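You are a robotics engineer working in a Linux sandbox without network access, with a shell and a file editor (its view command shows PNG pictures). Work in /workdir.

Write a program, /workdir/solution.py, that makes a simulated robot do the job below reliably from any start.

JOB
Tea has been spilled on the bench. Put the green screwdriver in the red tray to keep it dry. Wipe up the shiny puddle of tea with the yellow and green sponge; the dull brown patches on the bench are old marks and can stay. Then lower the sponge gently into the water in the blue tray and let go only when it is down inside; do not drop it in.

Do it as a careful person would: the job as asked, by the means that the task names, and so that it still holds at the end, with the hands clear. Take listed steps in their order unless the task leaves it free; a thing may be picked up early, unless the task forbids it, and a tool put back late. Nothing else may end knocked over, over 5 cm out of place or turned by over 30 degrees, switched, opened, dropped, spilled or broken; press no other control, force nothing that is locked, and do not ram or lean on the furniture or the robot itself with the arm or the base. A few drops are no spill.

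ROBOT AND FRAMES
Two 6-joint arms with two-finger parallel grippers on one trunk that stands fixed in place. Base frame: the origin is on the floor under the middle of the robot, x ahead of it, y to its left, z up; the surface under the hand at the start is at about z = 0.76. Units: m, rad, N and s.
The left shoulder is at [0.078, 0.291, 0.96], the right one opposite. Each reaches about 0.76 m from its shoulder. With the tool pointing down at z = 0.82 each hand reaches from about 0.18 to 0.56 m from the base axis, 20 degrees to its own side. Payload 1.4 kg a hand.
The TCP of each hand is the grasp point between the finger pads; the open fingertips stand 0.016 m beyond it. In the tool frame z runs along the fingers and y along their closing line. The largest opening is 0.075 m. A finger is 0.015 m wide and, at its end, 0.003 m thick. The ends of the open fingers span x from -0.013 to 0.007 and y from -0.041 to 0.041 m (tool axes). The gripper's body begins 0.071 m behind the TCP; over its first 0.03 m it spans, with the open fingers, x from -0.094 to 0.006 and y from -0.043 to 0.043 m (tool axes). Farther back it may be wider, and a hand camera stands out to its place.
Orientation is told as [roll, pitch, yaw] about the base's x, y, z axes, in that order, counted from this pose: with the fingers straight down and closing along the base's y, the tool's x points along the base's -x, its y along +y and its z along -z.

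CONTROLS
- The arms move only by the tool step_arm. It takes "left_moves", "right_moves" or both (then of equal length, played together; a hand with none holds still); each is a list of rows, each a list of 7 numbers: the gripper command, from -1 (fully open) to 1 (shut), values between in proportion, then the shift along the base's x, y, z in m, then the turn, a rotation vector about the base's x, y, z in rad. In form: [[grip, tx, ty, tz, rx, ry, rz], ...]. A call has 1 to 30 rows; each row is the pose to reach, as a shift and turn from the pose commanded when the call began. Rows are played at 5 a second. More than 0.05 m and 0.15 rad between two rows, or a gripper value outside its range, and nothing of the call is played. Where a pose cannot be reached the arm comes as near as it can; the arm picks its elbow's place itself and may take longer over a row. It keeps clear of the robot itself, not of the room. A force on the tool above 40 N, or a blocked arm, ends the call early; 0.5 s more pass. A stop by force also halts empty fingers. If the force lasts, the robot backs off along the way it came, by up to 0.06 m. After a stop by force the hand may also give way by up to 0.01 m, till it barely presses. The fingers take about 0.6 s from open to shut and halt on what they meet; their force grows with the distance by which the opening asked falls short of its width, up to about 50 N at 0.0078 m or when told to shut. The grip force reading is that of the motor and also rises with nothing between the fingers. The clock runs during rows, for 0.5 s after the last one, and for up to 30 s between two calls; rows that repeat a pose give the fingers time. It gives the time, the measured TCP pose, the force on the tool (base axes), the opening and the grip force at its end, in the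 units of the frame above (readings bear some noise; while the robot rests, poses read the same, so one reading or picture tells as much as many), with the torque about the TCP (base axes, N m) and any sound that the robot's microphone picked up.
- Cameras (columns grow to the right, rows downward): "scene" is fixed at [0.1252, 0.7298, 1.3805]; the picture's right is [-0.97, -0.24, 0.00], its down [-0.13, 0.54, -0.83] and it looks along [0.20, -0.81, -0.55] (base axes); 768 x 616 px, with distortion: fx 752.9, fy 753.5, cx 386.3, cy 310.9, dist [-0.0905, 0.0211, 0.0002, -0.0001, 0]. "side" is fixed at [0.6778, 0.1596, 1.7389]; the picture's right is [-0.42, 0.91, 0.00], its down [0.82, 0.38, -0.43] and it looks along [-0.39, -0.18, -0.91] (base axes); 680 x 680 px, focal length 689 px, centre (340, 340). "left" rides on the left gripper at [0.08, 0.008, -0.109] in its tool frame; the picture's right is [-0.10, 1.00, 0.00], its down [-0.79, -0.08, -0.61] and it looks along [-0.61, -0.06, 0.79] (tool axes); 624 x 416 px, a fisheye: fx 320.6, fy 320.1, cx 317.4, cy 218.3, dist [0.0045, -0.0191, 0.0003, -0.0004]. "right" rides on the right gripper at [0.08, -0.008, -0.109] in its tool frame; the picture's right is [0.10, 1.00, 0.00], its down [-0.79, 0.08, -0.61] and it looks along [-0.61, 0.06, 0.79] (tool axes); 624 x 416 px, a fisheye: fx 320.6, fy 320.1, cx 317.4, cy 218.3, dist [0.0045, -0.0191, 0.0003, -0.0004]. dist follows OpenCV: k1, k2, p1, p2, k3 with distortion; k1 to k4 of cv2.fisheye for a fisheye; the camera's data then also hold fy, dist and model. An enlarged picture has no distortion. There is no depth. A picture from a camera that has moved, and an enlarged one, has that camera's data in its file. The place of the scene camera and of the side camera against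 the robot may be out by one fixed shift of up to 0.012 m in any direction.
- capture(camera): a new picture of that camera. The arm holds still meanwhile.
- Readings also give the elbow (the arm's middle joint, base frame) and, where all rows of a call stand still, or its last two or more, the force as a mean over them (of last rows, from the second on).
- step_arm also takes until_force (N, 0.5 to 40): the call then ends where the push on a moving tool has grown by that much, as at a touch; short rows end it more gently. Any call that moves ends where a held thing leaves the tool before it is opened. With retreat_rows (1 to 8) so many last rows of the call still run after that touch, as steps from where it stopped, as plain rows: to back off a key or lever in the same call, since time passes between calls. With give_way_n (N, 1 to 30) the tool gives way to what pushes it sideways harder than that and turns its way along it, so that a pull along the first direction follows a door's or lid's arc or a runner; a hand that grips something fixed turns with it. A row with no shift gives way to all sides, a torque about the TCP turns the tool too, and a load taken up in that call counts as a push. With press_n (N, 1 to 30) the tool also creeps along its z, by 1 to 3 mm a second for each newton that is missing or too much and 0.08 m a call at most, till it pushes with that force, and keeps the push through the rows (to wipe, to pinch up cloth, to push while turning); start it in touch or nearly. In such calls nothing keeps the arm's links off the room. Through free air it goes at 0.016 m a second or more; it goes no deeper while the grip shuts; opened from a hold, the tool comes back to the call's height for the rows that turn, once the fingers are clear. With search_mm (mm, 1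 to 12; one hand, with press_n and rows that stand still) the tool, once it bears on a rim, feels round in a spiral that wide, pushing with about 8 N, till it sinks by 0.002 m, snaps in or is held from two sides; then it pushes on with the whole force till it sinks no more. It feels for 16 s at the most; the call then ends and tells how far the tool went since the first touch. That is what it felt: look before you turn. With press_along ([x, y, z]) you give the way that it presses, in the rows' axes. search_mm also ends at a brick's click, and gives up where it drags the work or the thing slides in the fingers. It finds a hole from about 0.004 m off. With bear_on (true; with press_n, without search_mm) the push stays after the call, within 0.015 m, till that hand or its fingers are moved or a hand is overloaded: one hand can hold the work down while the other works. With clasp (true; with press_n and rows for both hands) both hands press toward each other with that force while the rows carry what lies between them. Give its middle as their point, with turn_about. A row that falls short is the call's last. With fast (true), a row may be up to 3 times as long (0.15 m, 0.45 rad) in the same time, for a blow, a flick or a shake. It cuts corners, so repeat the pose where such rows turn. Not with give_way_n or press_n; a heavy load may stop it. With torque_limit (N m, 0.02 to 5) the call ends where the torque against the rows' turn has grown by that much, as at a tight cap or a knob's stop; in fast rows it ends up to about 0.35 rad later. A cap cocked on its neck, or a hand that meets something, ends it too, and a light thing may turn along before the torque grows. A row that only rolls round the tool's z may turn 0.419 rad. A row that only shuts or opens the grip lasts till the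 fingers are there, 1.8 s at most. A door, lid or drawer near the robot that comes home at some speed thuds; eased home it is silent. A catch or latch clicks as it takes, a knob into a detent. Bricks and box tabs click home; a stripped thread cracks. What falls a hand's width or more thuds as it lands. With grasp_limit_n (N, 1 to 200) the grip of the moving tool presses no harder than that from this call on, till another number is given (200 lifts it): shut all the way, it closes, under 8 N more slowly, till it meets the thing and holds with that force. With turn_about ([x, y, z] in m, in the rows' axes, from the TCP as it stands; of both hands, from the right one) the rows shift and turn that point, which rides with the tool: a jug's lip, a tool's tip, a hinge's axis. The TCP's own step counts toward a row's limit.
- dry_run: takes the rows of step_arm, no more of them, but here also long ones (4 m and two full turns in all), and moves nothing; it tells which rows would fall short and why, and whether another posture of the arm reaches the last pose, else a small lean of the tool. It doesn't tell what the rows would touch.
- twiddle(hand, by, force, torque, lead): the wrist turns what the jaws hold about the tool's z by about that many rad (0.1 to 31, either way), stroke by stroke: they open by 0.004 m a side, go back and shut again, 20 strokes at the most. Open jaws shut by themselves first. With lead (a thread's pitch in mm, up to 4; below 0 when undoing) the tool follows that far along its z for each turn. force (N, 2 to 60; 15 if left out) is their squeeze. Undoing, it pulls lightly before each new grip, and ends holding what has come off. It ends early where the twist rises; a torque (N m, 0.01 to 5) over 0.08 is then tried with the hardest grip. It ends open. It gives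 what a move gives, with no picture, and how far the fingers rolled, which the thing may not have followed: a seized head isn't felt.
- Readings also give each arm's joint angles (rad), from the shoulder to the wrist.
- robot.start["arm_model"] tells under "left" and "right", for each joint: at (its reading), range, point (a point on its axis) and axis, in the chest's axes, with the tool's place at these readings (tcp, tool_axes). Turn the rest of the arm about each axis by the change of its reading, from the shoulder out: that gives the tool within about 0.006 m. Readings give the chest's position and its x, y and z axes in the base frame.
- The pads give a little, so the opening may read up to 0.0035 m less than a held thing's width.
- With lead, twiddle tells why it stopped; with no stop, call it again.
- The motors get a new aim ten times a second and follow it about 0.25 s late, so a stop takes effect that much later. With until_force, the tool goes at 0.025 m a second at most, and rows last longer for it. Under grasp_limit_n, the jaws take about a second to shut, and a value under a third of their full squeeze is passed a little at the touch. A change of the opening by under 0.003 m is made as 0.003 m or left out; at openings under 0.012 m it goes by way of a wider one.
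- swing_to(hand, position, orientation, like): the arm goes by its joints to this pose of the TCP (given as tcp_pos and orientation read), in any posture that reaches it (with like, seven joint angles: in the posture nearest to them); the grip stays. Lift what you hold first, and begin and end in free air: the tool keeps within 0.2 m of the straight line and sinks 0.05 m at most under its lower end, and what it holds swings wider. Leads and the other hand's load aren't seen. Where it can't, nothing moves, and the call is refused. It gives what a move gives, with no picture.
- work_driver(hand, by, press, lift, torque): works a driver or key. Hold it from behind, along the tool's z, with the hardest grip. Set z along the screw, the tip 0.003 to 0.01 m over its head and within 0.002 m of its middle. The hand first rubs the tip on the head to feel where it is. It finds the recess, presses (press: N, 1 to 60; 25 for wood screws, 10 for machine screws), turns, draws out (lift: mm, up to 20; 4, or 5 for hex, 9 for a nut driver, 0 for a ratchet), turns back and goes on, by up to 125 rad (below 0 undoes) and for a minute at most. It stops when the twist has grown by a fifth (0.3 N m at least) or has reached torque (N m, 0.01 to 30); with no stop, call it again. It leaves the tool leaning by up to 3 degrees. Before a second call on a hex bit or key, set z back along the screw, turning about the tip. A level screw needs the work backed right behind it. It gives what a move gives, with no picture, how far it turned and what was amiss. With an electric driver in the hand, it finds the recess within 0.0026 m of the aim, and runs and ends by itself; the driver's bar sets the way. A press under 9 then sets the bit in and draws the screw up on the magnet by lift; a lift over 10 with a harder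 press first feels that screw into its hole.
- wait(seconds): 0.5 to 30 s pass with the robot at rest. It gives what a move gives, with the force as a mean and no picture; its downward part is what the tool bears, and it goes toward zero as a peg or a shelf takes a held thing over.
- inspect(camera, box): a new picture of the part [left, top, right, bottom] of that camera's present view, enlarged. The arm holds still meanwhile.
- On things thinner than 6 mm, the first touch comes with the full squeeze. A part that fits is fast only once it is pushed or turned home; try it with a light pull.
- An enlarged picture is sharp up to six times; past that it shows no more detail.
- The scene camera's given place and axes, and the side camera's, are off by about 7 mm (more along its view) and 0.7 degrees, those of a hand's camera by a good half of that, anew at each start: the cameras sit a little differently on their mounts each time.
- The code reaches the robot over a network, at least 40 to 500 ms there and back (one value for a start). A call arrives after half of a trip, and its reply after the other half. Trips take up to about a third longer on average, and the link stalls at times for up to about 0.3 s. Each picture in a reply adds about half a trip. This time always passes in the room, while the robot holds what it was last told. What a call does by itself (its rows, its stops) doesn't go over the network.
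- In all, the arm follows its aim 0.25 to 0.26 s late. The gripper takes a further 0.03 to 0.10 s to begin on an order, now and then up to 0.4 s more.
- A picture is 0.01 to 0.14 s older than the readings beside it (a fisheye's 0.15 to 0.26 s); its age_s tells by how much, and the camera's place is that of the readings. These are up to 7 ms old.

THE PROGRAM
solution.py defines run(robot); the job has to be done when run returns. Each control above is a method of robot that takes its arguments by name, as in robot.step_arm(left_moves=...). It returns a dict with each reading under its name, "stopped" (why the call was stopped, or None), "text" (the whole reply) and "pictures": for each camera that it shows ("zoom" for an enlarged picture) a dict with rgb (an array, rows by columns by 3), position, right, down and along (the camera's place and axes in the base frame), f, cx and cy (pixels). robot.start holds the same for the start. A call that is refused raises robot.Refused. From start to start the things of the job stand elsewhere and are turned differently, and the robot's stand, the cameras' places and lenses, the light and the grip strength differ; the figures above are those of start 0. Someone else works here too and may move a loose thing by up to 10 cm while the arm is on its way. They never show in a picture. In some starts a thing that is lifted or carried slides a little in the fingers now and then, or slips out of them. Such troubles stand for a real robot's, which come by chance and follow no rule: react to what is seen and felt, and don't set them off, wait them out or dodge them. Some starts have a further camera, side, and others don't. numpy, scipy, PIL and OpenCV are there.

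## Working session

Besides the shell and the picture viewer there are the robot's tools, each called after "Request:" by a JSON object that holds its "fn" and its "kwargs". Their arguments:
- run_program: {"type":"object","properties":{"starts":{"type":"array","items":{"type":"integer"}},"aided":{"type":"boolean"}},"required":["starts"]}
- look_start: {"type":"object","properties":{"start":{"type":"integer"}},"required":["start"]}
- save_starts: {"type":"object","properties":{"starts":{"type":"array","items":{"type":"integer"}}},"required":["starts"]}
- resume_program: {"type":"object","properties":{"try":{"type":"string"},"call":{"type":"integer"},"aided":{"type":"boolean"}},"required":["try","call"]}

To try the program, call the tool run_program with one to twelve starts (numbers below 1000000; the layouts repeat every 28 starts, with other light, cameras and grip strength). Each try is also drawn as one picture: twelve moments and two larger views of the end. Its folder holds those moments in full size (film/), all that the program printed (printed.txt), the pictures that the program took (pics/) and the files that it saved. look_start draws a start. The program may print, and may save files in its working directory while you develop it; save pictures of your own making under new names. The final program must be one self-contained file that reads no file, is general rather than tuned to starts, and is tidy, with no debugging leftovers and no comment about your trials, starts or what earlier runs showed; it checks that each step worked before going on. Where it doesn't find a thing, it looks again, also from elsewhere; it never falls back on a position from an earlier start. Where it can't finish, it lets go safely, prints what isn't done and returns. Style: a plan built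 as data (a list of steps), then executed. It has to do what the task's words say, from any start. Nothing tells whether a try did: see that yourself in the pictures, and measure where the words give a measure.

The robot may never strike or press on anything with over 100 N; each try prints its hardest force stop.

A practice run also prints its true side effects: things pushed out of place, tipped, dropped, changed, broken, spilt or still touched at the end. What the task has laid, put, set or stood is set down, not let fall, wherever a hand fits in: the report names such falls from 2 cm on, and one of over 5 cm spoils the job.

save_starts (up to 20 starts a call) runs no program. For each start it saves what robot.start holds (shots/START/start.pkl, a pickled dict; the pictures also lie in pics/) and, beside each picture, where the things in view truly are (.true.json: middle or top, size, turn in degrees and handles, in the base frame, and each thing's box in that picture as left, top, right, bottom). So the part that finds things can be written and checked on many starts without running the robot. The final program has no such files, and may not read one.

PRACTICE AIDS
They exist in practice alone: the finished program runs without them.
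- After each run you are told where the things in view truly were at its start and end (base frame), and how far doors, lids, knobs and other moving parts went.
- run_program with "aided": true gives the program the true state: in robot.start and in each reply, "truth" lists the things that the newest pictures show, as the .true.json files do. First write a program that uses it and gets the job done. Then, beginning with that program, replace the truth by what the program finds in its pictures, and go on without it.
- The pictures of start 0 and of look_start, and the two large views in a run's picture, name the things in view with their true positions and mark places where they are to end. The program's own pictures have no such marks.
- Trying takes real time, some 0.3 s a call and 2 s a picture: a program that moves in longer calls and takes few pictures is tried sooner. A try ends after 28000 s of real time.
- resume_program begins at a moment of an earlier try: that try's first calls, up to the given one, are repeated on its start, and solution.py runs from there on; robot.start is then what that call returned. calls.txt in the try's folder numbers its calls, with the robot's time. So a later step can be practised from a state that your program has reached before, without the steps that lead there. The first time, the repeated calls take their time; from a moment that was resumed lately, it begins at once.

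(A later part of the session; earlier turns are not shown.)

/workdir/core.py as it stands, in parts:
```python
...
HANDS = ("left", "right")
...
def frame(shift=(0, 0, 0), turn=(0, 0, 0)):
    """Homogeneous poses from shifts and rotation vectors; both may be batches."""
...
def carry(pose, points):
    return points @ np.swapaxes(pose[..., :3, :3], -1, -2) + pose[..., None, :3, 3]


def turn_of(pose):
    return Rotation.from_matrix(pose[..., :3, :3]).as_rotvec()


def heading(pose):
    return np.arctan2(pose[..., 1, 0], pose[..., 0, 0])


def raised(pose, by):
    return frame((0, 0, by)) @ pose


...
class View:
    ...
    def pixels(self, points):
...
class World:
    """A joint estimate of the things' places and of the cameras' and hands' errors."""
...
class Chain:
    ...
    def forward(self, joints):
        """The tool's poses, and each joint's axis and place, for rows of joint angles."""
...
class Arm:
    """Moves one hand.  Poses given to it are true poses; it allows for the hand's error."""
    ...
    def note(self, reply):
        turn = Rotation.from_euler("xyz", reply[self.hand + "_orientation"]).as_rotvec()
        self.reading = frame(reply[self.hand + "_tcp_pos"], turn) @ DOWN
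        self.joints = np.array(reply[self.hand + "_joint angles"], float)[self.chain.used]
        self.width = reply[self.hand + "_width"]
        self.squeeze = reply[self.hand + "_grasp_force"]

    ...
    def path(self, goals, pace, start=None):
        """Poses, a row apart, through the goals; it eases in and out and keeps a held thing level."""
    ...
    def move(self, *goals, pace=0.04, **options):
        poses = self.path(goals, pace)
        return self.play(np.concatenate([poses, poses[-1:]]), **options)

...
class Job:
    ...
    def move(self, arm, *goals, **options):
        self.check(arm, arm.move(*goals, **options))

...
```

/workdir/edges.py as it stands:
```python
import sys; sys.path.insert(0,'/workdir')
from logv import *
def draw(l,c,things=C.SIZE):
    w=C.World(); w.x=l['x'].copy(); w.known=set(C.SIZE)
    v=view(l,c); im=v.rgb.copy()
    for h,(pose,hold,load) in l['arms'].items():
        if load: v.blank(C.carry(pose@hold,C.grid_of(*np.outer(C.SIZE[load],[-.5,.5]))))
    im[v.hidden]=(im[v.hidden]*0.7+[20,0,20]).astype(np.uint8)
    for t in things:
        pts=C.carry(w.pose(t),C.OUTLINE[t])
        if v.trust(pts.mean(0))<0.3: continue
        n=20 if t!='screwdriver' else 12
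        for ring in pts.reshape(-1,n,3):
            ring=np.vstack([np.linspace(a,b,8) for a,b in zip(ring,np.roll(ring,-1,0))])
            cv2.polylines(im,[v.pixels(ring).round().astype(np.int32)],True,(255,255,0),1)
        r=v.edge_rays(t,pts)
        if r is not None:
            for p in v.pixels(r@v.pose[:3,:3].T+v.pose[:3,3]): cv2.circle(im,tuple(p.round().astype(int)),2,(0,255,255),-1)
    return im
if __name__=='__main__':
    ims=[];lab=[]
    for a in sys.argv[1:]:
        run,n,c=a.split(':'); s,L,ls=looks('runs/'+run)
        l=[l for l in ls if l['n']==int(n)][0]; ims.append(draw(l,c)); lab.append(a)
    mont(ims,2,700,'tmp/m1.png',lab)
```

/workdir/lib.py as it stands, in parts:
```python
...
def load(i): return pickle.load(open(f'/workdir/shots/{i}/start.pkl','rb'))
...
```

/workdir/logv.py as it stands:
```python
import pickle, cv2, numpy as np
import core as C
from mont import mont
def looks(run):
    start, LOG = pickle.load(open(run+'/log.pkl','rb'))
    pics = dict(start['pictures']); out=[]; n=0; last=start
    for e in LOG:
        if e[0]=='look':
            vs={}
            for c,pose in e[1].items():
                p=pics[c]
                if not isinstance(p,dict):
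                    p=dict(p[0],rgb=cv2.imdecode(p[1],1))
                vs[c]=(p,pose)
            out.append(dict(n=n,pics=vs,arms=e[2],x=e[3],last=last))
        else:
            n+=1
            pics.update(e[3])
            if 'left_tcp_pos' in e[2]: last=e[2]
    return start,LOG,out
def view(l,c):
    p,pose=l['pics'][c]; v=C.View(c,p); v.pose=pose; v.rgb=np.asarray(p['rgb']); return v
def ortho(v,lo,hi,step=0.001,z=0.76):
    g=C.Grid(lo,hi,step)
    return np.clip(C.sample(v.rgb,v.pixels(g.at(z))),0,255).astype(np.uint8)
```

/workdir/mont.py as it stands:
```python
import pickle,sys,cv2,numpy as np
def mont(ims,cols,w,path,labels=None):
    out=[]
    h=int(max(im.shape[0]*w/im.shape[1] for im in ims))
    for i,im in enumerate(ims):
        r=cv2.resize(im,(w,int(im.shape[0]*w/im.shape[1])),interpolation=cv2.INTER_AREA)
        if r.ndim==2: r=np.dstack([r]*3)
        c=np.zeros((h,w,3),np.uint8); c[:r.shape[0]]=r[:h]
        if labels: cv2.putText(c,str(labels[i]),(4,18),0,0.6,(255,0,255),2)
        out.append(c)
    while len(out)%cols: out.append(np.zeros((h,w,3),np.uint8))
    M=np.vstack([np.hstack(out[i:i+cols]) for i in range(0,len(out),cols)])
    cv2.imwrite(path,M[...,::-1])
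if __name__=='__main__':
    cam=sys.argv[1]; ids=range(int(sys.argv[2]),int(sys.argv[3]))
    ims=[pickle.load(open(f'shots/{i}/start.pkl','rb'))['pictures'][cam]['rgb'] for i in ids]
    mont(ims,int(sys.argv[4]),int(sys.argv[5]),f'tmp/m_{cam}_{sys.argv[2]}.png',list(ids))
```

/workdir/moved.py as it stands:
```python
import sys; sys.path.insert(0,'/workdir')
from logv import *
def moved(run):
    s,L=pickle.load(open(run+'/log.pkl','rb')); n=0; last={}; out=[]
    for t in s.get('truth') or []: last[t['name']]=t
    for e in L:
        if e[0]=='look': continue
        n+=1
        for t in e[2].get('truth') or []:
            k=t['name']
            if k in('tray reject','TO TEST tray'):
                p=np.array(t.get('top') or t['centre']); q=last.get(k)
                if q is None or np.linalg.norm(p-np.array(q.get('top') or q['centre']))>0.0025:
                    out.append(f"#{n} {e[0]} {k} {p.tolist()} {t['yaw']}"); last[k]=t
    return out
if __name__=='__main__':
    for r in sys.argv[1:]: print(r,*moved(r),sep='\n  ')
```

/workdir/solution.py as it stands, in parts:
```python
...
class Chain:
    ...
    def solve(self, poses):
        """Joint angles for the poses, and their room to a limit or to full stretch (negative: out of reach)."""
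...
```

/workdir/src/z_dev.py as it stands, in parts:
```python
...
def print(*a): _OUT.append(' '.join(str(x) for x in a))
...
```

```bash
cd /workdir && cut -c1-260 runs/009_start9/dev.txt | head -48
```

```text
  look #0 red:srlS e3,-1,-0 | blu:slS e4,-0,0 | spo:srlS e2,2,0 | scr:slS e-0,-3,1 | lE [ 2.3 -0.1  1.5] [1. 4. 3.] | rE [-3.8  3.2 -0.6] [ -3. -11.  -1.]
   #1 t5.4 l x8  p[0.2891, 0.3462, 0.9681] F[2.3, -0.5, 1.4] w0.0749 g0.2  
   #2 t7.9 r x9  p[0.2938, -0.3202, 0.9716] F[3.3, 1.3, 1.2] w0.0749 g0.1  
  look #6 red:sSlr e3,-2,-0 | blu:sSl e5,-1,0 | spo:sSl e2,1,0 | scr:sSr e0,-5,1 | lE [1.7 0.9 1.3] [0. 2. 6.] | rE [0.3 4.  0.3] [-5. -3.  1.]
Done: find the things and the puddle
   #10 t14.2 r x12  p[0.3197, -0.3208, 0.8568] F[-0.1, 0.3, 2.6] w0.0749 g0.0  
  look #13 red:sS e3,-3,-0 | blu:sS e4,-2,0 | spo:sS e2,-0,0 | scr:sSr e0,-6,1 | rE [ 1.   2.4 -0.1] [ 1.  5. -2.]
   #14 t18.0 r x5  p[0.3111, -0.2957, 0.8025] F[-3.4, 0.3, 1.7] w0.0749 g0.1  
  look #17 red:sS e3,-3,-0 | blu:sS e5,-2,0 | spo:sS e3,-0,0 | scr:sSr e-0,-6,0 | rE [1.3 2.3 0. ] [ 1.  8. -6.]
off [0.5 0.2 7.6]
   #18 t21.5 r x3  p[0.3113, -0.295, 0.8024] F[0.1, -1.3, 2.1] w0.036 g0.0  
   #19 t23.3 r x5 {'until_force': 18} p[0.3105, -0.2862, 0.7872] F[-0.7, -0.9, 2.4] w0.036 g0.1  
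   #20 t25.1 r x6 {'press_n': 2, 'press_along': [0, 0, -1]} p[0.3095, -0.2863, 0.7793] F[0.7, -2.0, 2.0] w0.036 g0.1  
   #21 t26.8 r x5 {'press_n': 2, 'press_along': [0, 0, -1]} p[0.3102, -0.2864, 0.7782] F[-0.5, -0.7, 4.8] w0.036 g0.0  
touch [-1. -2. -5.]
   #22 t29.7 r x8 {'grasp_limit_n': 35} p[0.3129, -0.2862, 0.7781] F[0.9, -0.7, 5.3] w0.0172 g32.1  
   #23 t31.7 r x7  p[0.3042, -0.2853, 0.83] F[0.7, -0.4, -2.7] w0.0172 g31.6  
   #24 t33.0 r x3  p[0.3053, -0.2847, 0.8422] F[0.1, -0.2, -2.0] w0.0172 g32.1  
  look #27 red:sS e3,-3,-0 | blu:sS e5,-3,0 | spo:sS e3,-1,0 | rE [1.3 2.3 0. ] [ 1.  8. -6.] | held est [ 0.306 -0.24   0.833] tilt [0. 1.] true [0.306, -0.233, 0.831] [0.823, 0.84] 2
   #28 t39.3 r x19  p[0.6141, -0.0217, 0.8546] F[-11.7, -6.8, -1.1] w0.0172 g31.9  
  look #31 red:sSr e4,-1,-0 | blu:sS e5,-0,0 | spo:sS e3,1,0 | rE [-4.5  2.8  2. ] [-15. -24. -41.] | held est [ 0.635 -0.044  0.809] tilt [0. 2.] true [0.635, -0.049, 0.789] [0.772, 0.806] 9
   #32 t42.9 r x4  p[0.5838, -0.0378, 0.8115] F[-6.2, -2.7, -6.8] w0.0172 g31.8 STOP stopped in row 4 (right hand): the force on the tool passed its limit at 40 N (the readings are from after the {'stops so far': '1, the hardest at 40 N', 'stopped in row 4 (ri
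Setback: the right hand was stopped (stopped in row 4 (right hand): the force on the tool passed its limit at 40 N (the readings are from after the stop); the commanded pose is now the measured one)
   #33 t44.5 r x7  p[0.5766, -0.0423, 0.8287] F[-10.2, -6.6, -4.7] w0.0172 g32.2 STOP stopped in row 4 (right hand): the force on the tool passed its limit at 40 N (the readings are from after the {'right hand out of reach, approached as far as the arm can': "
Setback: the right hand was stopped (stopped in row 4 (right hand): the force on the tool passed its limit at 40 N (the readings are from after the stop); the commanded pose is now the measured one)
   #34 t45.8 r x6  p[0.5613, -0.0508, 0.833] F[-6.4, -2.5, -4.0] w0.0172 g31.6 STOP stopped in row 4 (right hand): the force on the tool passed its limit at 40 N (the readings are from after the {'right hand out of reach, approached as far as the arm can': "ro
Setback: the right hand was stopped (stopped in row 4 (right hand): the force on the tool passed its limit at 40 N (the readings are from after the stop); the commanded pose is now the measured one)
   #35 t46.9 r x6  p[0.5545, -0.0537, 0.8335] F[2.9, 1.6, 0.7] w0.0172 g31.9 STOP stopped in row 2 (right hand): the force on the tool passed its limit at 40 N (the readings are from after the {'stops so far': '4, the hardest at 40 N', 'stopped in row 2 (right
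Setback: the right hand was stopped (stopped in row 2 (right hand): the force on the tool passed its limit at 40 N (the readings are from after the stop); the commanded pose is now the measured one)
   #36 t48.4 r x7  p[0.5353, -0.0636, 0.8283] F[-10.6, -6.6, -3.5] w0.0172 g31.6 STOP stopped in row 4 (right hand): the force on the tool passed its limit at 40 N (the readings are from after the {'right hand out of reach, approached as far as the arm can': "
Setback: the right hand was stopped (stopped in row 4 (right hand): the force on the tool passed its limit at 40 N (the readings are from after the stop); the commanded pose is now the measured one)
   #37 t49.7 r x7  p[0.5323, -0.066, 0.8335] F[11.0, 6.2, -1.0] w0.0168 g31.2 STOP stopped in row 4 (right hand): the force on the tool passed its limit at 40 N (the readings are from after the {'right hand out of reach, approached as far as the arm can': "row
Setback: the right hand was stopped (stopped in row 4 (right hand): the force on the tool passed its limit at 40 N (the readings are from after the stop); the commanded pose is now the measured one)
   #38 t51.0 r x7  p[0.535, -0.0648, 0.8353] F[-2.5, -0.4, -3.2] w0.0168 g31.2 STOP stopped in row 4 (right hand): the force on the tool passed its limit at 40 N (the readings are from after the {'right hand out of reach, approached as far as the arm can': "ro
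Setback: the right hand was stopped (stopped in row 4 (right hand): the force on the tool passed its limit at 40 N (the readings are from after the stop); the commanded pose is now the measured one)
   #39 t52.6 r x7  p[0.5293, -0.0674, 0.8261] F[-1.0, -0.1, -1.6] w0.0168 g31.4 STOP stopped in row 3 (right hand): the force on the tool passed its limit at 40 N (the readings are from after the {'right hand out of reach, approached as far as the arm can': "r
Setback: the right hand was stopped (stopped in row 3 (right hand): the force on the tool passed its limit at 40 N (the readings are from after the stop); the commanded pose is now the measured one)
   #40 t53.8 r x8  p[0.5349, -0.0638, 0.8298] F[5.6, 3.3, -2.2] w0.0168 g31.4 STOP stopped in row 4 (right hand): the force on the tool passed its limit at 50 N (the readings are from after the {'right hand out of reach, approached as far as the arm can': "row
Setback: the right hand was stopped (stopped in row 4 (right hand): the force on the tool passed its limit at 50 N (the readings are from after the stop); the commanded pose is now the measured one)
   #41 t55.1 r x7  p[0.5304, -0.0663, 0.828] F[0.5, 0.6, -2.3] w0.0168 g30.8 STOP stopped in row 3 (right hand): the force on the tool passed its limit at 40 N (the readings are from after the {'right hand out of reach, approached as far as the arm can': "row 
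Setback: the right hand was stopped (stopped in row 3 (right hand): the force on the tool passed its limit at 40 N (the readings are from after the stop); the commanded pose is now the measured one)
   #42 t56.3 r x8  p[0.5336, -0.0658, 0.8322] F[-4.2, -2.7, -0.6] w0.0168 g31.1 STOP stopped in row 3 (right hand): the force on the tool passed its limit at 40 N (the readings are from after the {'right hand out of reach, approached as far as the arm can': "r
Setback: the right hand was stopped (stopped in row 3 (right hand): the force on the tool passed its limit at 40 N (the readings are from after the stop); the commanded pose is now the measured one)
Not done: put the screwdriver in the red tray; wipe up the tea with the sponge; lower the sponge into the water in the blue tray; draw the hands clear and check the trays
```

View /workdir/runs/009_start9/film.png

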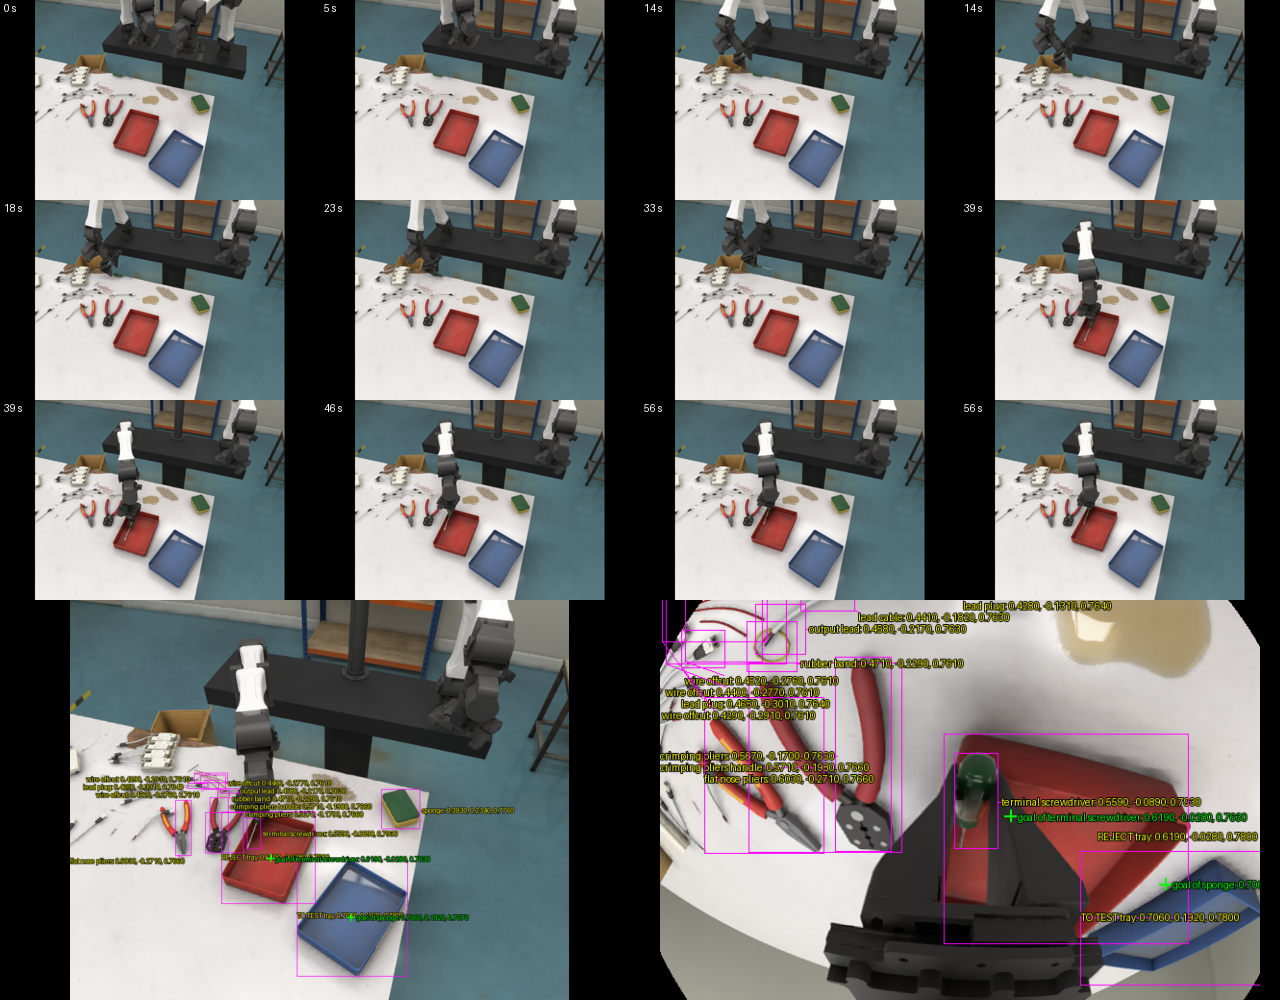

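```bash
cd /workdir && python3 - <<'EOF'
import pickle, numpy as np
from core import *
s,L=pickle.load(open('runs/009_start9/log.pkl','rb'))
class R: pass
r=R(); r.start=s; a=Arm(r,'right',World())
n=0
for e in L:
    if e[0]=='look': continue
    n+=1
    if e[0]=='step_arm' and 22<=n<=35:
        d=e[2]; rows=np.array(e[1]['right_moves'])
        q=np.array(d['right_joint angles'])[a.chain.used]
        print(n,d['right_tcp_pos'],d['right_orientation'],q.tolist(),d['right_elbow'],'fk',a.chain.forward(q[None])[0][0,:3,3].round(3),'last row',rows[-1,1:].round(3).tolist(), d['right_moment'])
        for t in d.get('truth') or []:
            if 'screwd' in t['name']: print('    ',t['centre'],t['tilt'])
        if n in(28,32,33): print('   ',{k:v for k,v in d.items() if k not in s and k!='truth'})
EOF
grep -h "rE\|lE" runs/009_start2/dev.txt runs/009_start14/dev.txt | grep held | sed 's/.*| \([lr]E\)/\1/' | cut -c1-200
```

```text
22 [0.3129, -0.2862, 0.7781] [-0.059, -0.54, 1.606] [-0.138, 0.278, 2.429, 0.471, 1.03, -1.738] [0.1512, -0.313, 1.2141] fk [ 0.313 -0.286  0.778] last row [0.0, 0.0, 0.0, -0.0, 0.0, 0.0] [0.03, 0.06, 0.0]
     [0.314, -0.235, 0.768] 0
23 [0.3042, -0.2853, 0.83] [-0.012, -0.545, 1.58] [-0.138, 0.113, 2.349, 0.752, 1.031, -1.735] [0.11, -0.307, 1.2219] fk [ 0.304 -0.285  0.831] last row [0.0, 0.0, 0.062, 0.0, -0.0, -0.0] [0.03, -0.05, 0.0]
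     [0.305, -0.233, 0.82] 2
24 [0.3053, -0.2847, 0.8422] [-0.016, -0.545, 1.583] [-0.136, 0.084, 2.325, 0.803, 1.031, -1.735] [0.1021, -0.3059, 1.223] fk [ 0.305 -0.285  0.842] last row [0.0, 0.0, 0.011, -0.0, 0.0, 0.0] [0.07, -0.04, -0.03]
     [0.306, -0.233, 0.831] 2
28 [0.6141, -0.0217, 0.8546] [0.143, -0.607, -0.077] [0.482, 1.19, 0.548, 0.803, 1.751, 0.459] [0.295, -0.1771, 1.058] fk [ 0.615 -0.022  0.855] last row [0.301, 0.263, 0.001, 0.145, 0.061, -1.575] [0.05, -0.05, 0.08]
     [0.639, -0.047, 0.791] 8
    {"right joints allow a turn about the tool's z of": [1.571, -2.618]}
32 [0.5838, -0.0378, 0.8115] [0.038, -0.452, -0.023] [0.482, 1.262, 0.518, 0.941, 1.749, 0.457] [0.3011, -0.174, 1.0399] fk [ 0.584 -0.038  0.812] last row [0.0, 0.0, 0.021, -0.0, 0.0, 0.0] [-0.06, 0.04, 0.01]
     [0.618, -0.058, 0.778] 10
    {"right joints allow a turn about the tool's z of": [1.571, -2.618], 'stops so far': '1, the hardest at 40 N', 'stopped in row 4 (right hand)': 'the force on the tool passed its limit at 40 N (the readings are from after the stop); the commanded pose is now the measured one'}
33 [0.5766, -0.0423, 0.8287] [0.026, -0.431, -0.019] [0.48, 1.232, 0.504, 1.009, 1.747, 0.457] [0.2989, -0.1759, 1.048] fk [ 0.577 -0.042  0.829] last row [0.0, 0.0, 0.074, 0.0, 0.0, 0.0] [-0.01, 0.01, -0.03]
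     [0.61, -0.062, 0.796] 12
    {'right hand out of reach, approached as far as the arm can': "row 3 (row 3: the arm can't take that pose from this posture; short by 0.008 m and 0.0 rad)", "right joints allow a turn about the tool's z of": [1.571, -2.618], 'stops so far': '2, the hardest at 40 N', 'stopped in row 4 (right hand)': 'the force on the tool passed its limit at 40 N (the readings are from after the stop); the commanded pose is now the measured one'}
34 [0.5613, -0.0508, 0.833] [-0.009, -0.372, -0.006] [0.48, 1.225, 0.489, 1.1, 1.749, 0.457] [0.2981, -0.1762, 1.049] fk [ 0.561 -0.051  0.833] last row [0.0, -0.0, 0.058, -0.0, -0.0, -0.0] [-0.06, 0.07, 0.0]
     [0.592, -0.071, 0.798] 15
35 [0.5545, -0.0537, 0.8335] [-0.019, -0.347, 0.0] [0.48, 1.216, 0.499, 1.126, 1.747, 0.457] [0.297, -0.1761, 1.0519] fk [ 0.554 -0.054  0.834] last row [0.0, 0.0, 0.06, 0.0, -0.0, 0.0] [-0.05, 0.0, 0.04]
     [0.584, -0.075, 0.795] 17
rE [ 2.7  0.5 -1.2] [-3. -4. -4.] | held est [ 0.371 -0.11   0.833] tilt [-2. -0.] true [0.379, -0.107, 0.829] [0.82, 0.839] 2
rE [ 1.2  1.9 -1. ] [-5. -6. -2.] | held est [0.588 0.011 0.845] tilt [ -1. -22.] true [0.591, 0.021, 0.837] [0.826, 0.848] 21
rE [ 1.1  1.9 -1. ] [-4. -7. -2.] | held est [0.595 0.013 0.783] tilt [ -0. -23.] true [0.598, 0.023, 0.776] [0.764, 0.787] 23
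rE [ 2.5  0.1 -1.8] [-3. -4.  3.] | held est [0.519 0.214 0.837] tilt [ 2. -0.] true [0.517, 0.214, 0.837] 0.854 
lE [ 2.1  0.5 -1.9] [ 2.  1. -3.] | held est [0.425 0.059 0.847] tilt [-0. -0.] true [0.424, 0.061, 0.847] 0.865 
rE [ 2.4  0.1 -1.9] [-3. -4.  3.] | held est [0.424 0.142 0.845] tilt [-0.  0.] true [0.421, 0.142, 0.844] 0.862 
lE [ 1.6  1.  -2.6] [-0. -0. -2.] | held est [0.711 0.224 0.848] tilt [-6.  1.] true [0.708, 0.225, 0.847] 0.866 
lE [ 1.6  1.  -2.5] [ 0.  0. -2.] | held est [0.719 0.224 0.777] tilt [-8.  2.] true [0.715, 0.225, 0.78] 0.796 
rE [0.8 2.7 1.3] [ 0. -9. -5.] | held est [ 0.305 -0.239  0.823] tilt [-0. -0.] true [0.313, -0.243, 0.822] [0.813, 0.831] 1
rE [0.2 3.  1.8] [-6. -6. -6.] | held est [ 0.615 -0.053  0.836] tilt [ 0. 16.] true [0.634, -0.06, 0.836] [0.825, 0.846] 16
rE [0.1 3.1 1.8] [-5. -6. -6.] | held est [ 0.622 -0.051  0.779] tilt [ 1. 17.] true [0.638, -0.059, 0.775] [0.764, 0.787] 17
rE [3.6 2.4 1. ] [-5.  1. -2.] | held est [0.33  0.156 0.833] tilt [-0.  0.] true [0.334, 0.15, 0.832] 0.849 
lE [3.2 1.  2.8] [-4. 11.  5.] | held est [0.388 0.007 0.85 ] tilt [ 1. -0.] true [0.395, 0.004, 0.846] 0.864 
rE [3.6 2.4 0.9] [-6.  1. -1.] | held est [0.457 0.074 0.839] tilt [1. 0.] true [0.459, 0.069, 0.837] 0.855 
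lE [2.5 1.4 3. ] [-4.  7.  0.] | held est [0.528 0.134 0.847] tilt [ 1. -1.] true [0.53, 0.128, 0.848] 0.865 
lE [2.4 1.6 3. ] [-4.  7.  1.] | held est [0.532 0.133 0.777] tilt [ 1. -1.] true [0.533, 0.127, 0.78] 0.796 
```

```bash
cd /workdir && python3 edges.py 009_start9:31:right 009_start9:31:side 009_start9:31:scene 009_start9:27:right
```

```text
(no output)
```

View /workdir/tmp/m1.png

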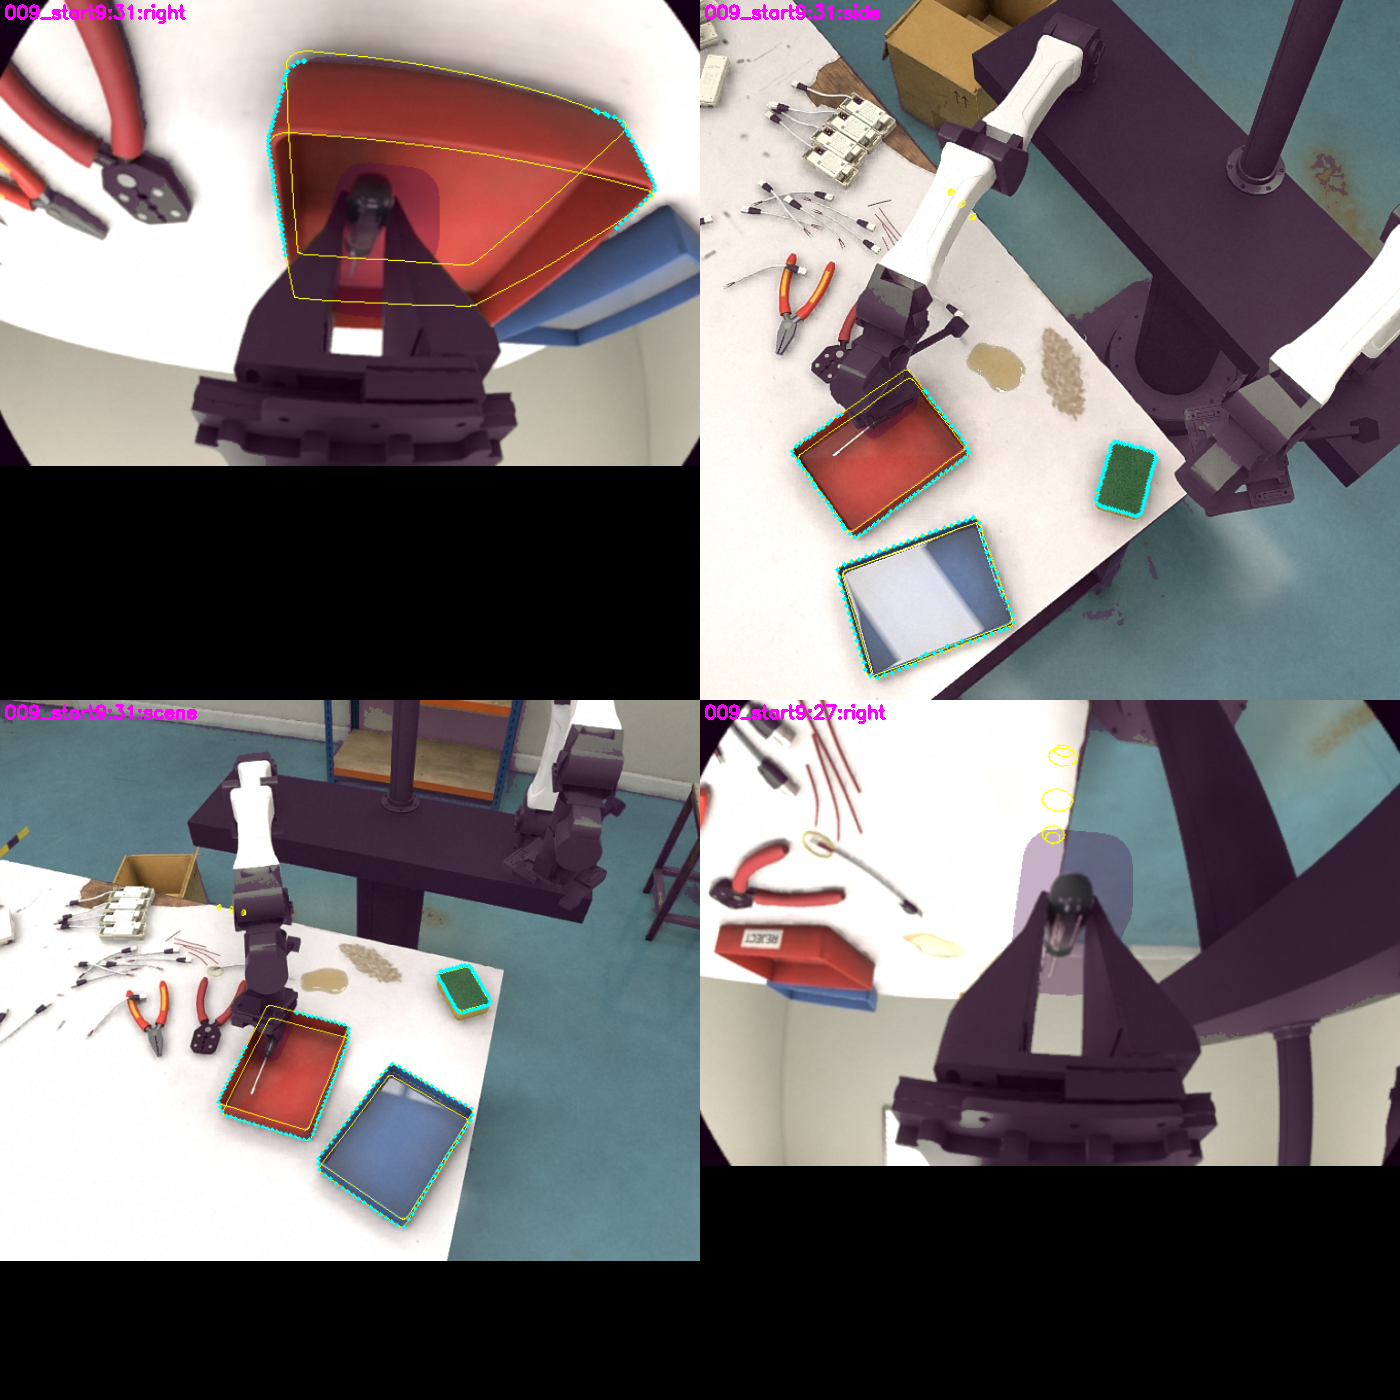

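```bash
cd /workdir && cat > tmp/t_fk.py <<'EOF'
import sys; sys.path.insert(0,'/workdir')
from logv import *
from core import *
class R: pass
ims=[];lab=[]
for a in sys.argv[1:]:
    run,n,c=a.split(':'); s,L,ls=looks('runs/'+run); l=[l for l in ls if l['n']==int(n)][0]
    r=R(); r.start=s; v=view(l,c); im=cv2.resize(v.rgb,None,fx=2,fy=2); P=[]
    for h in HANDS:
        arm=Arm(r,h,World()); arm.note(l['last'])
        T,ax,pl=arm.chain.forward(arm.joints[None])
        pts=np.vstack([pl[0],carry(T[0],np.array([[-0.044,0,-0.07],[0,0,0],[0,0,0.016]]))])
        uv=(v.pixels(pts)*2).astype(np.int32); cv2.polylines(im,[uv],False,(0,255,0),1)
        for p in uv: cv2.circle(im,tuple(p),4,(255,0,255),-1)
        cv2.circle(im,tuple((v.pixels(carry(T[0],np.array([[0.08,0,-0.109]])))[0]*2).astype(int)),5,(255,255,0),-1)
        P.append(uv)
    uv=P[1]; x0,y0=np.maximum(uv.min(0)-130,0); x1,y1=uv.max(0)+130
    ims.append(im[y0:y1,x0:x1]); lab.append(a)
mont(ims,3,520,'tmp/m1.png',lab)
EOF
python3 tmp/t_fk.py 009_start9:31:side 009_start9:31:scene 009_start9:27:side
python3 - <<'EOF'
import pickle, numpy as np, glob
for run in sorted(glob.glob('/workdir/runs/00[789]*')):
    s,L=pickle.load(open(run+'/log.pkl','rb')); o=[]
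    for h in('left','right'):
        Q=np.array([e[2][h+'_joint angles'] for e in L if e[0]=='step_arm']); i=Q[:,3].argmin(); o.append(f"{h} {Q[i].tolist()}")
    print(run[14:],*o)
EOF
```

```text
007_start3 left [0.115, 1.29, 0.0, 0.321, 1.201, 1.246, -0.73] right [0.496, 1.196, 0.0, 0.588, 0.75, 1.796, 0.733]
008_start19 left [0.846, 1.19, 0.0, 0.52, 1.534, 1.578, 0.805] right [0.529, 1.098, 0.0, 0.557, 1.328, 1.449, 0.93]
008_start2 left [0.133, 1.375, 0.0, 0.264, 0.784, 1.714, 0.194] right [0.518, 1.243, 0.0, 0.394, 1.141, 1.389, -1.253]
008_start23 left [0.419, 1.34, 0.0, 0.339, 0.86, 1.916, 1.126] right [0.773, 0.304, 0.0, 1.429, 1.407, 1.566, 0.77]
009_start14 left [0.332, 0.935, 0.0, 0.833, 1.166, 1.562, 0.211] right [0.426, 1.114, 0.0, 0.693, 0.871, 1.648, 0.843]
009_start19 left [0.269, 0.815, 0.0, 1.108, 1.339, 1.58, -1.182] right [0.494, 1.045, 0.0, 0.688, 1.215, 1.292, 0.644]
009_start2 left [0.136, 1.159, 0.0, 0.641, 0.599, 1.693, 0.204] right [0.52, 1.117, 0.0, 0.7, 0.855, 1.429, -1.276]
009_start9 left [-0.11, -0.007, 0.0, 1.878, 1.279, 1.539, -0.637] right [0.482, 1.234, 0.0, 0.473, 1.23, 1.751, 0.456]
```

View /workdir/tmp/m1.png

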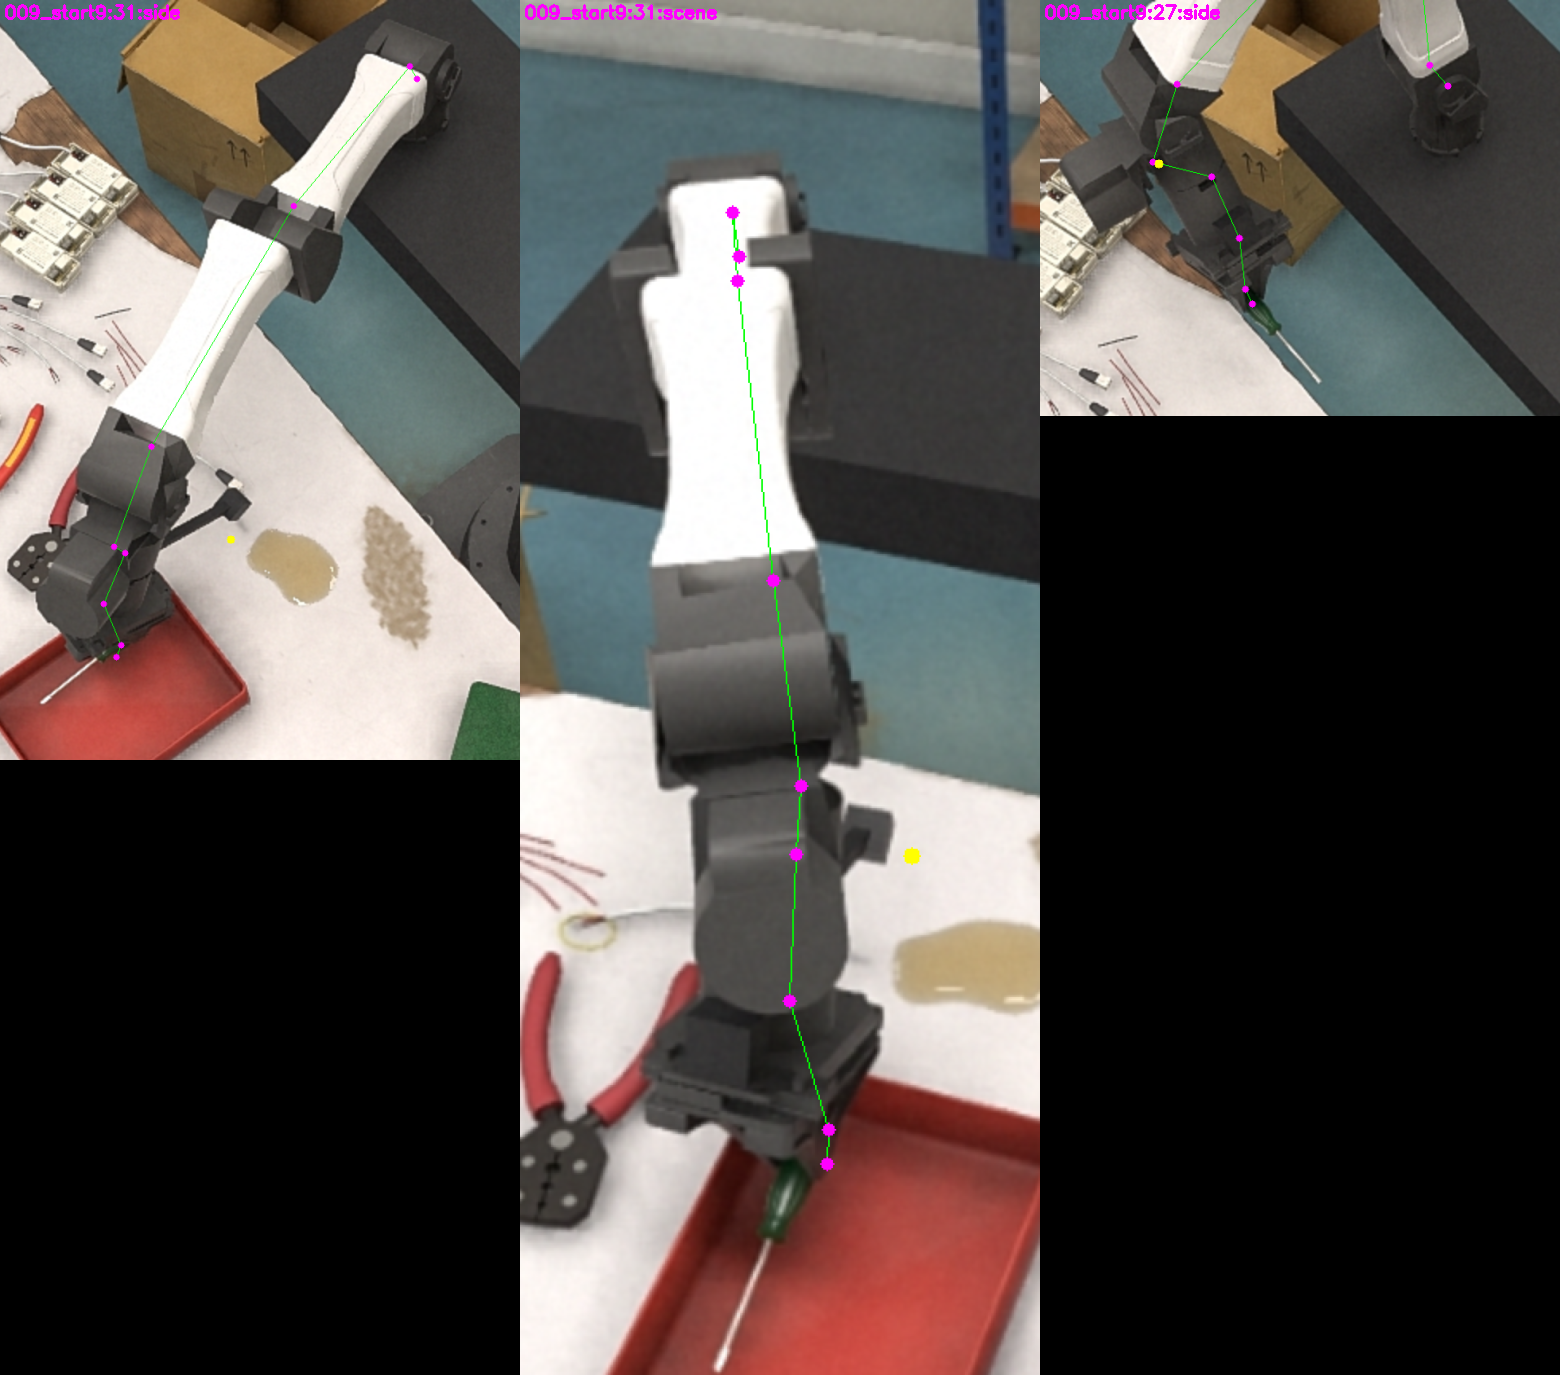

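```bash
cd /workdir && python3 moved.py runs/009_start9 | head; sed -n 22,33p runs/009_start9/calls.txt | cut -c1-150; cat core.py > solution.py; cat >> solution.py <<'EOF'

def run(robot):
    w = World(); a = Arm(robot, 'right', w); a.grip = 1.0
    out = []
    last = {}
    def true(r):
        t = [t for t in r.get('truth') or [] if 'screwd' in t['name']]
        return t[0] if t else None
    step = robot.step_arm
    class Spy:
        Refused = robot.Refused
        def step_arm(s, **k):
            r = step(**k); last['r'] = r; return r
    a.robot = Spy()
    hold = np.linalg.inv(a.reading) @ frame((0.306, -0.233, 0.831), (0, 0, np.pi / 2))
    start = a.reading
    goal = frame(np.array([0.301, 0.263, 0.07]) + start[:3, 3]) @ frame(turn=(0.145, 0.061, -1.575)) @ frame(-start[:3, 3]) @ start
    poses = list(a.path([raised(start, 0.07), goal], 0.025))
    goals = poses[3::2] + [goal] + [raised(goal, -0.02), raised(goal, -0.04), raised(goal, -0.02), goal, raised(goal, 0.03)]
    for g in goals:
        stop = a.move(g, pace=0.02)
        r = last['r']; t = true(r)
        if t is None: t = true(robot.capture(camera='side'))
        m = a.reading @ hold
        out.append(f"{a.reading[:3,3].round(3)} miss {((a.reading-g)[:3,3]*1000).round()} {np.degrees(turn_of(a.reading@np.linalg.inv(g))).round(1)} q {a.joints.round(2)} err {((t['centre']-m[:3,3])*1000).round()} tilt {t['tilt']} vs {np.degrees(np.arcsin(m[2,0])):.0f} yaw {t['yaw']-np.degrees(heading(m)):.0f} F {r['right_contact_force']} {(stop or '')[:40]}")
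    open('dev.txt', 'w').write('\n'.join(out))
EOF
```

```text
runs/009_start9
  #35 step_arm tray reject [0.634, -0.015, 0.763] 0.0
  #36 step_arm tray reject [0.619, -0.024, 0.763] 0.0
  #37 step_arm tray reject [0.616, -0.028, 0.763] -1.0
  #41 step_arm tray reject [0.619, -0.028, 0.763] -2.0
22 29.7 s step_arm
23 31.7 s step_arm
24 33.0 s step_arm
25 33.3 s capture
26 33.6 s capture
27 33.8 s capture
28 39.3 s step_arm
29 39.5 s capture
30 39.8 s capture
31 40.0 s capture
32 42.9 s step_arm
33 44.5 s step_arm
```

Request:
{"fn": "resume_program", "kwargs": {"try": "009_start9", "call": 24, "aided": true}}

```text
start 9: the program ran to its end; ended at 57 s after 15 calls; force stops 4, the hardest at 40 N; side effects: screwdriver green is still touched; sponge was laid on the spill, not wiped over it; picture: runs/010_start9/film.png
truly, at the start (base frame, m): terminal screwdriver middle [0.312, -0.235, 0.768], turned 90.0 degrees; tray reject top [0.64, -0.01, 0.763], turned 0.0 degrees; sponge middle [0.393, 0.234, 0.776]; TO TEST tray middle [0.706, 0.192, 0.78], turned 162.0 degrees; lead plug middle [0.428, -0.131, 0.764], turned to 0.0 degrees (shut 0.0, open 75.0); lead cable middle [0.441, -0.182, 0.763], turned to -0.0 degrees (shut 0.0, open 75.0); output lead middle [0.458, -0.217, 0.763], turned -141.0 degrees; rubber band middle [0.471, -0.229, 0.761], turned -90.0 degrees; wire offcut middle [0.44, -0.277, 0.761], turned -90.0 degrees; wire offcut middle [0.429, -0.291, 0.761], turned -90.0 degrees; wire offcut middle [0.452, -0.276, 0.761], turned -90.0 degrees; wire offcut middle [0.417, -0.312, 0.761], turned -90.0 degrees; lead plug middle [0.465, -0.301, 0.764], turned to -0.1 degrees (shut 0.0, open 75.0); crimping pliers middle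 [0.567, -0.17, 0.766], turned 12.0 degrees; lead plug middle [0.451, -0.337, 0.764], turned to -0.1 degrees (shut 0.0, open 75.0); crimping pliers handle middle [0.571, -0.198, 0.766], turned to 0.0 degrees (shut 0.0, open 32.0)
truly, at the end (base frame, m): terminal screwdriver middle [0.606, -0.059, 0.814], turned 0.0 degrees; tray reject top [0.64, -0.01, 0.763], turned 0.0 degrees; sponge middle [0.393, 0.234, 0.776]; TO TEST tray middle [0.706, 0.192, 0.78], turned 162.0 degrees; REJECT tray middle [0.64, -0.01, 0.78], turned 0.0 degrees; crimping pliers middle [0.567, -0.17, 0.766], turned 12.0 degrees; crimping pliers handle middle [0.571, -0.198, 0.766], turned to 0.0 degrees (shut 0.0, open 32.0); lead plug middle [0.428, -0.131, 0.764], turned to 0.0 degrees (shut 0.0, open 75.0); lead cable middle [0.441, -0.182, 0.763], turned to -0.0 degrees (shut 0.0, open 75.0); output lead middle [0.458, -0.217, 0.763], turned -141.0 degrees; rubber band middle [0.471, -0.229, 0.761], turned -90.0 degrees; flat nose pliers middle [0.603, -0.271, 0.766], turned 39.0 degrees; wire offcut middle [0.452, -0.276, 0.761], turned -90.0 degrees; wire offcut middle [0.44, -0.277, 0.761], turned -90.0 degrees; flat nose pliers handle middle [0.612, -0.31, 0.766], turned to -0.0 degrees (shut 0.0, open 32.0); lead plug middle [0.465, -0.301, 0.764], turned to -0.1 degrees (shut 0.0, open 75.0)
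truly, parts that move: lead plug turns from 0 (shut) to 75 (open) degrees: 0 at the start, 0 to 0 on the way, 0 at the end; lead cable turns from 0 (shut) to 75 (open) degrees: -0 at the start, -0 to -0 on the way, -0 at the end; lead plug turns from 0 (shut) to 75 (open) degrees: -0.1 at the start, -0.1 to -0.1 on the way, -0.1 at the end; lead plug turns from 0 (shut) to 75 (open) degrees: -0.1 at the start, -0.1 to -0.1 on the way, -0.1 at the end; crimping pliers handle turns from 0 (shut) to 32 (open) degrees: 0 at the start, 0 to 0 on the way, 0 at the end; lead cable turns from 0 (shut) to 75 (open) degrees: -0.1 at the start, -0.1 to -0.1 on the way, -0.1 at the end; lead cable turns from 0 (shut) to 75 (open) degrees: -0.1 at the start, -0.1 to -0.1 on the way, -0.1 at the end; lead cable turns from 0 (shut) to 75 (open) degrees: -0 at the start, -0 to -0 on the way, -0 at the end
```

```bash
cd /workdir && cat runs/010_start9/dev.txt
```

```text
[ 0.317 -0.275  0.911] miss [-1. -1. -1.] [-0.5  0.   0.3] q [-0.09 -0.02  2.13  1.04  1.03 -1.61] err [-1. -2. -1.] tilt 2 vs -0 yaw 0 F [0.6, -1.5, -2.1] 
[ 0.356 -0.242  0.915] miss [ 1. -0.  3.] [-0.  -0.4  0. ] q [ 0.03  0.03  2.07  0.87  1.04 -1.23] err [-3. -4. -4.] tilt 4 vs 1 yaw 1 F [-3.7, -1.3, -1.2] 
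[ 0.391 -0.21   0.912] miss [-1. -1. -0.] [-0.3  0.1 -0.2] q [ 0.14  0.12  1.99  0.71  1.1  -0.9 ] err [-4. -8. -7.] tilt 5 vs 1 yaw 0 F [-3.7, -0.7, -0.3] 
[ 0.431 -0.177  0.914] miss [ 2. -1.  2.] [ 0.2 -0.1  0.2] q [ 0.22  0.23  1.87  0.61  1.18 -0.61] err [ -5.  -8. -11.] tilt 6 vs 1 yaw 1 F [0.9, -0.7, 0.8] 
[ 0.467 -0.144  0.912] miss [-0.  0.  0.] [-0.2 -0.1 -0.2] q [ 0.3   0.35  1.73  0.55  1.3  -0.34] err [ -4. -10. -14.] tilt 6 vs 2 yaw 1 F [1.3, -1.6, 0.4] 
[ 0.504 -0.112  0.915] miss [-0. -1.  3.] [ 0.1 -0.4  0.1] q [ 0.35  0.48  1.54  0.55  1.41 -0.11] err [ -4. -12. -16.] tilt 6 vs 2 yaw 1 F [0.7, -1.0, 1.0] 
[ 0.544 -0.078  0.912] miss [ 2.  1. -0.] [ 0.1  0.  -0.1] q [0.41 0.67 1.27 0.61 1.53 0.11] err [ -4. -12. -18.] tilt 6 vs 2 yaw 1 F [-6.0, -3.1, -1.5] 
[ 0.578 -0.046  0.913] miss [-0.  1.  1.] [ 0.3 -0.3  0.3] q [0.46 0.88 0.91 0.75 1.66 0.31] err [ -4. -13. -19.] tilt 5 vs 3 yaw 1 F [-5.8, -4.4, -2.6] 
[ 0.602 -0.026  0.921] miss [-4. -4.  9.] [ 0.4 -0.8  1.9] q [0.48 1.15 0.36 1.02 1.73 0.44] err [-26. -24. -50.] tilt 7 vs 4 yaw 1 F [-8.0, -3.8, -0.3] 
[ 0.604 -0.024  0.923] miss [-3. -3. 11.] [ 0.8 -1.6  1.3] q [0.48 1.13 0.4  0.99 1.74 0.45] err [-39. -31. -82.] tilt 10 vs 5 yaw 0 F [-6.0, -3.7, -0.7] 
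[ 0.57  -0.043  0.83 ] miss [-36. -21. -62.] [-5.7 10.7  0. ] q [0.48 1.22 0.52 1.03 1.75 0.47] err [-15. -18. -15.] tilt 15 vs -8 yaw 1 F [-4.6, -2.5, -7.9] stopped in row 4 (right hand): the force
[ 0.622 -0.014  0.909] miss [16.  8. 37.] [ 2.8 -5.8 -0.1] q [0.49 1.12 0.51 0.81 1.76 0.47] err [-10. -17. -26.] tilt 9 vs 9 yaw 2 F [6.0, 3.3, 1.0] 
[ 0.596 -0.028  0.869] miss [-11.  -6. -23.] [-1.6  2.9 -0. ] q [0.49 1.18 0.49 0.95 1.75 0.47] err [-23. -22. -35.] tilt 10 vs 0 yaw 1 F [12.4, 6.3, 0.3] stopped in row 4 (right hand): the force
[ 0.59  -0.033  0.868] miss [-17. -11. -44.] [-2.6  4.7 -0.2] q [0.48 1.19 0.46 1.   1.75 0.47] err [-21. -19. -28.] tilt 11 vs -2 yaw 1 F [4.5, 2.9, -1.2] stopped in row 4 (right hand): the force
[ 0.576 -0.038  0.856] miss [-31. -16. -86.] [-4.2  8.3  0.1] q [0.49 1.19 0.48 1.04 1.75 0.47] err [-21. -21. -27.] tilt 14 vs -5 yaw 1 F [4.5, 2.4, -1.8] stopped in row 3 (right hand): the force
```

```bash
cd /workdir && python3 - <<'EOF'
s=open('solution.py').read()
s=s.replace("goals = poses[3::2] + [goal] + [raised(goal, -0.02), raised(goal, -0.04), raised(goal, -0.02), goal, raised(goal, 0.03)]",
"""u = np.array([0.886, 0.464, 0]); t_ = np.array([-0.464, 0.886, 0])
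    def at(d, lean=0.0, dz=0.0):
        g = frame(turn=-t_ * lean) @ goal; g[:3, 3] = goal[:3, 3] + u * d + [0, 0, dz]; return g
    goals = [poses[8], at(-0.05)] + [at(d, 0.3) for d in (-0.04, -0.02, 0, 0.01, 0.02, 0.026, 0.032, 0.038, 0.044, 0.0)] + [at(d, 0, -0.03) for d in (-0.04, -0.025, -0.02, -0.015, -0.01, -0.005, 0, 0.004, -0.03, -0.05)]""")
s=s.replace("q {a.joints.round(2)}","q {a.joints.round(2)} model {a.chain.solve(g[None])[0][0,2]:.2f}")
open('solution.py','w').write(s)
EOF
```

```text
(no output)
```

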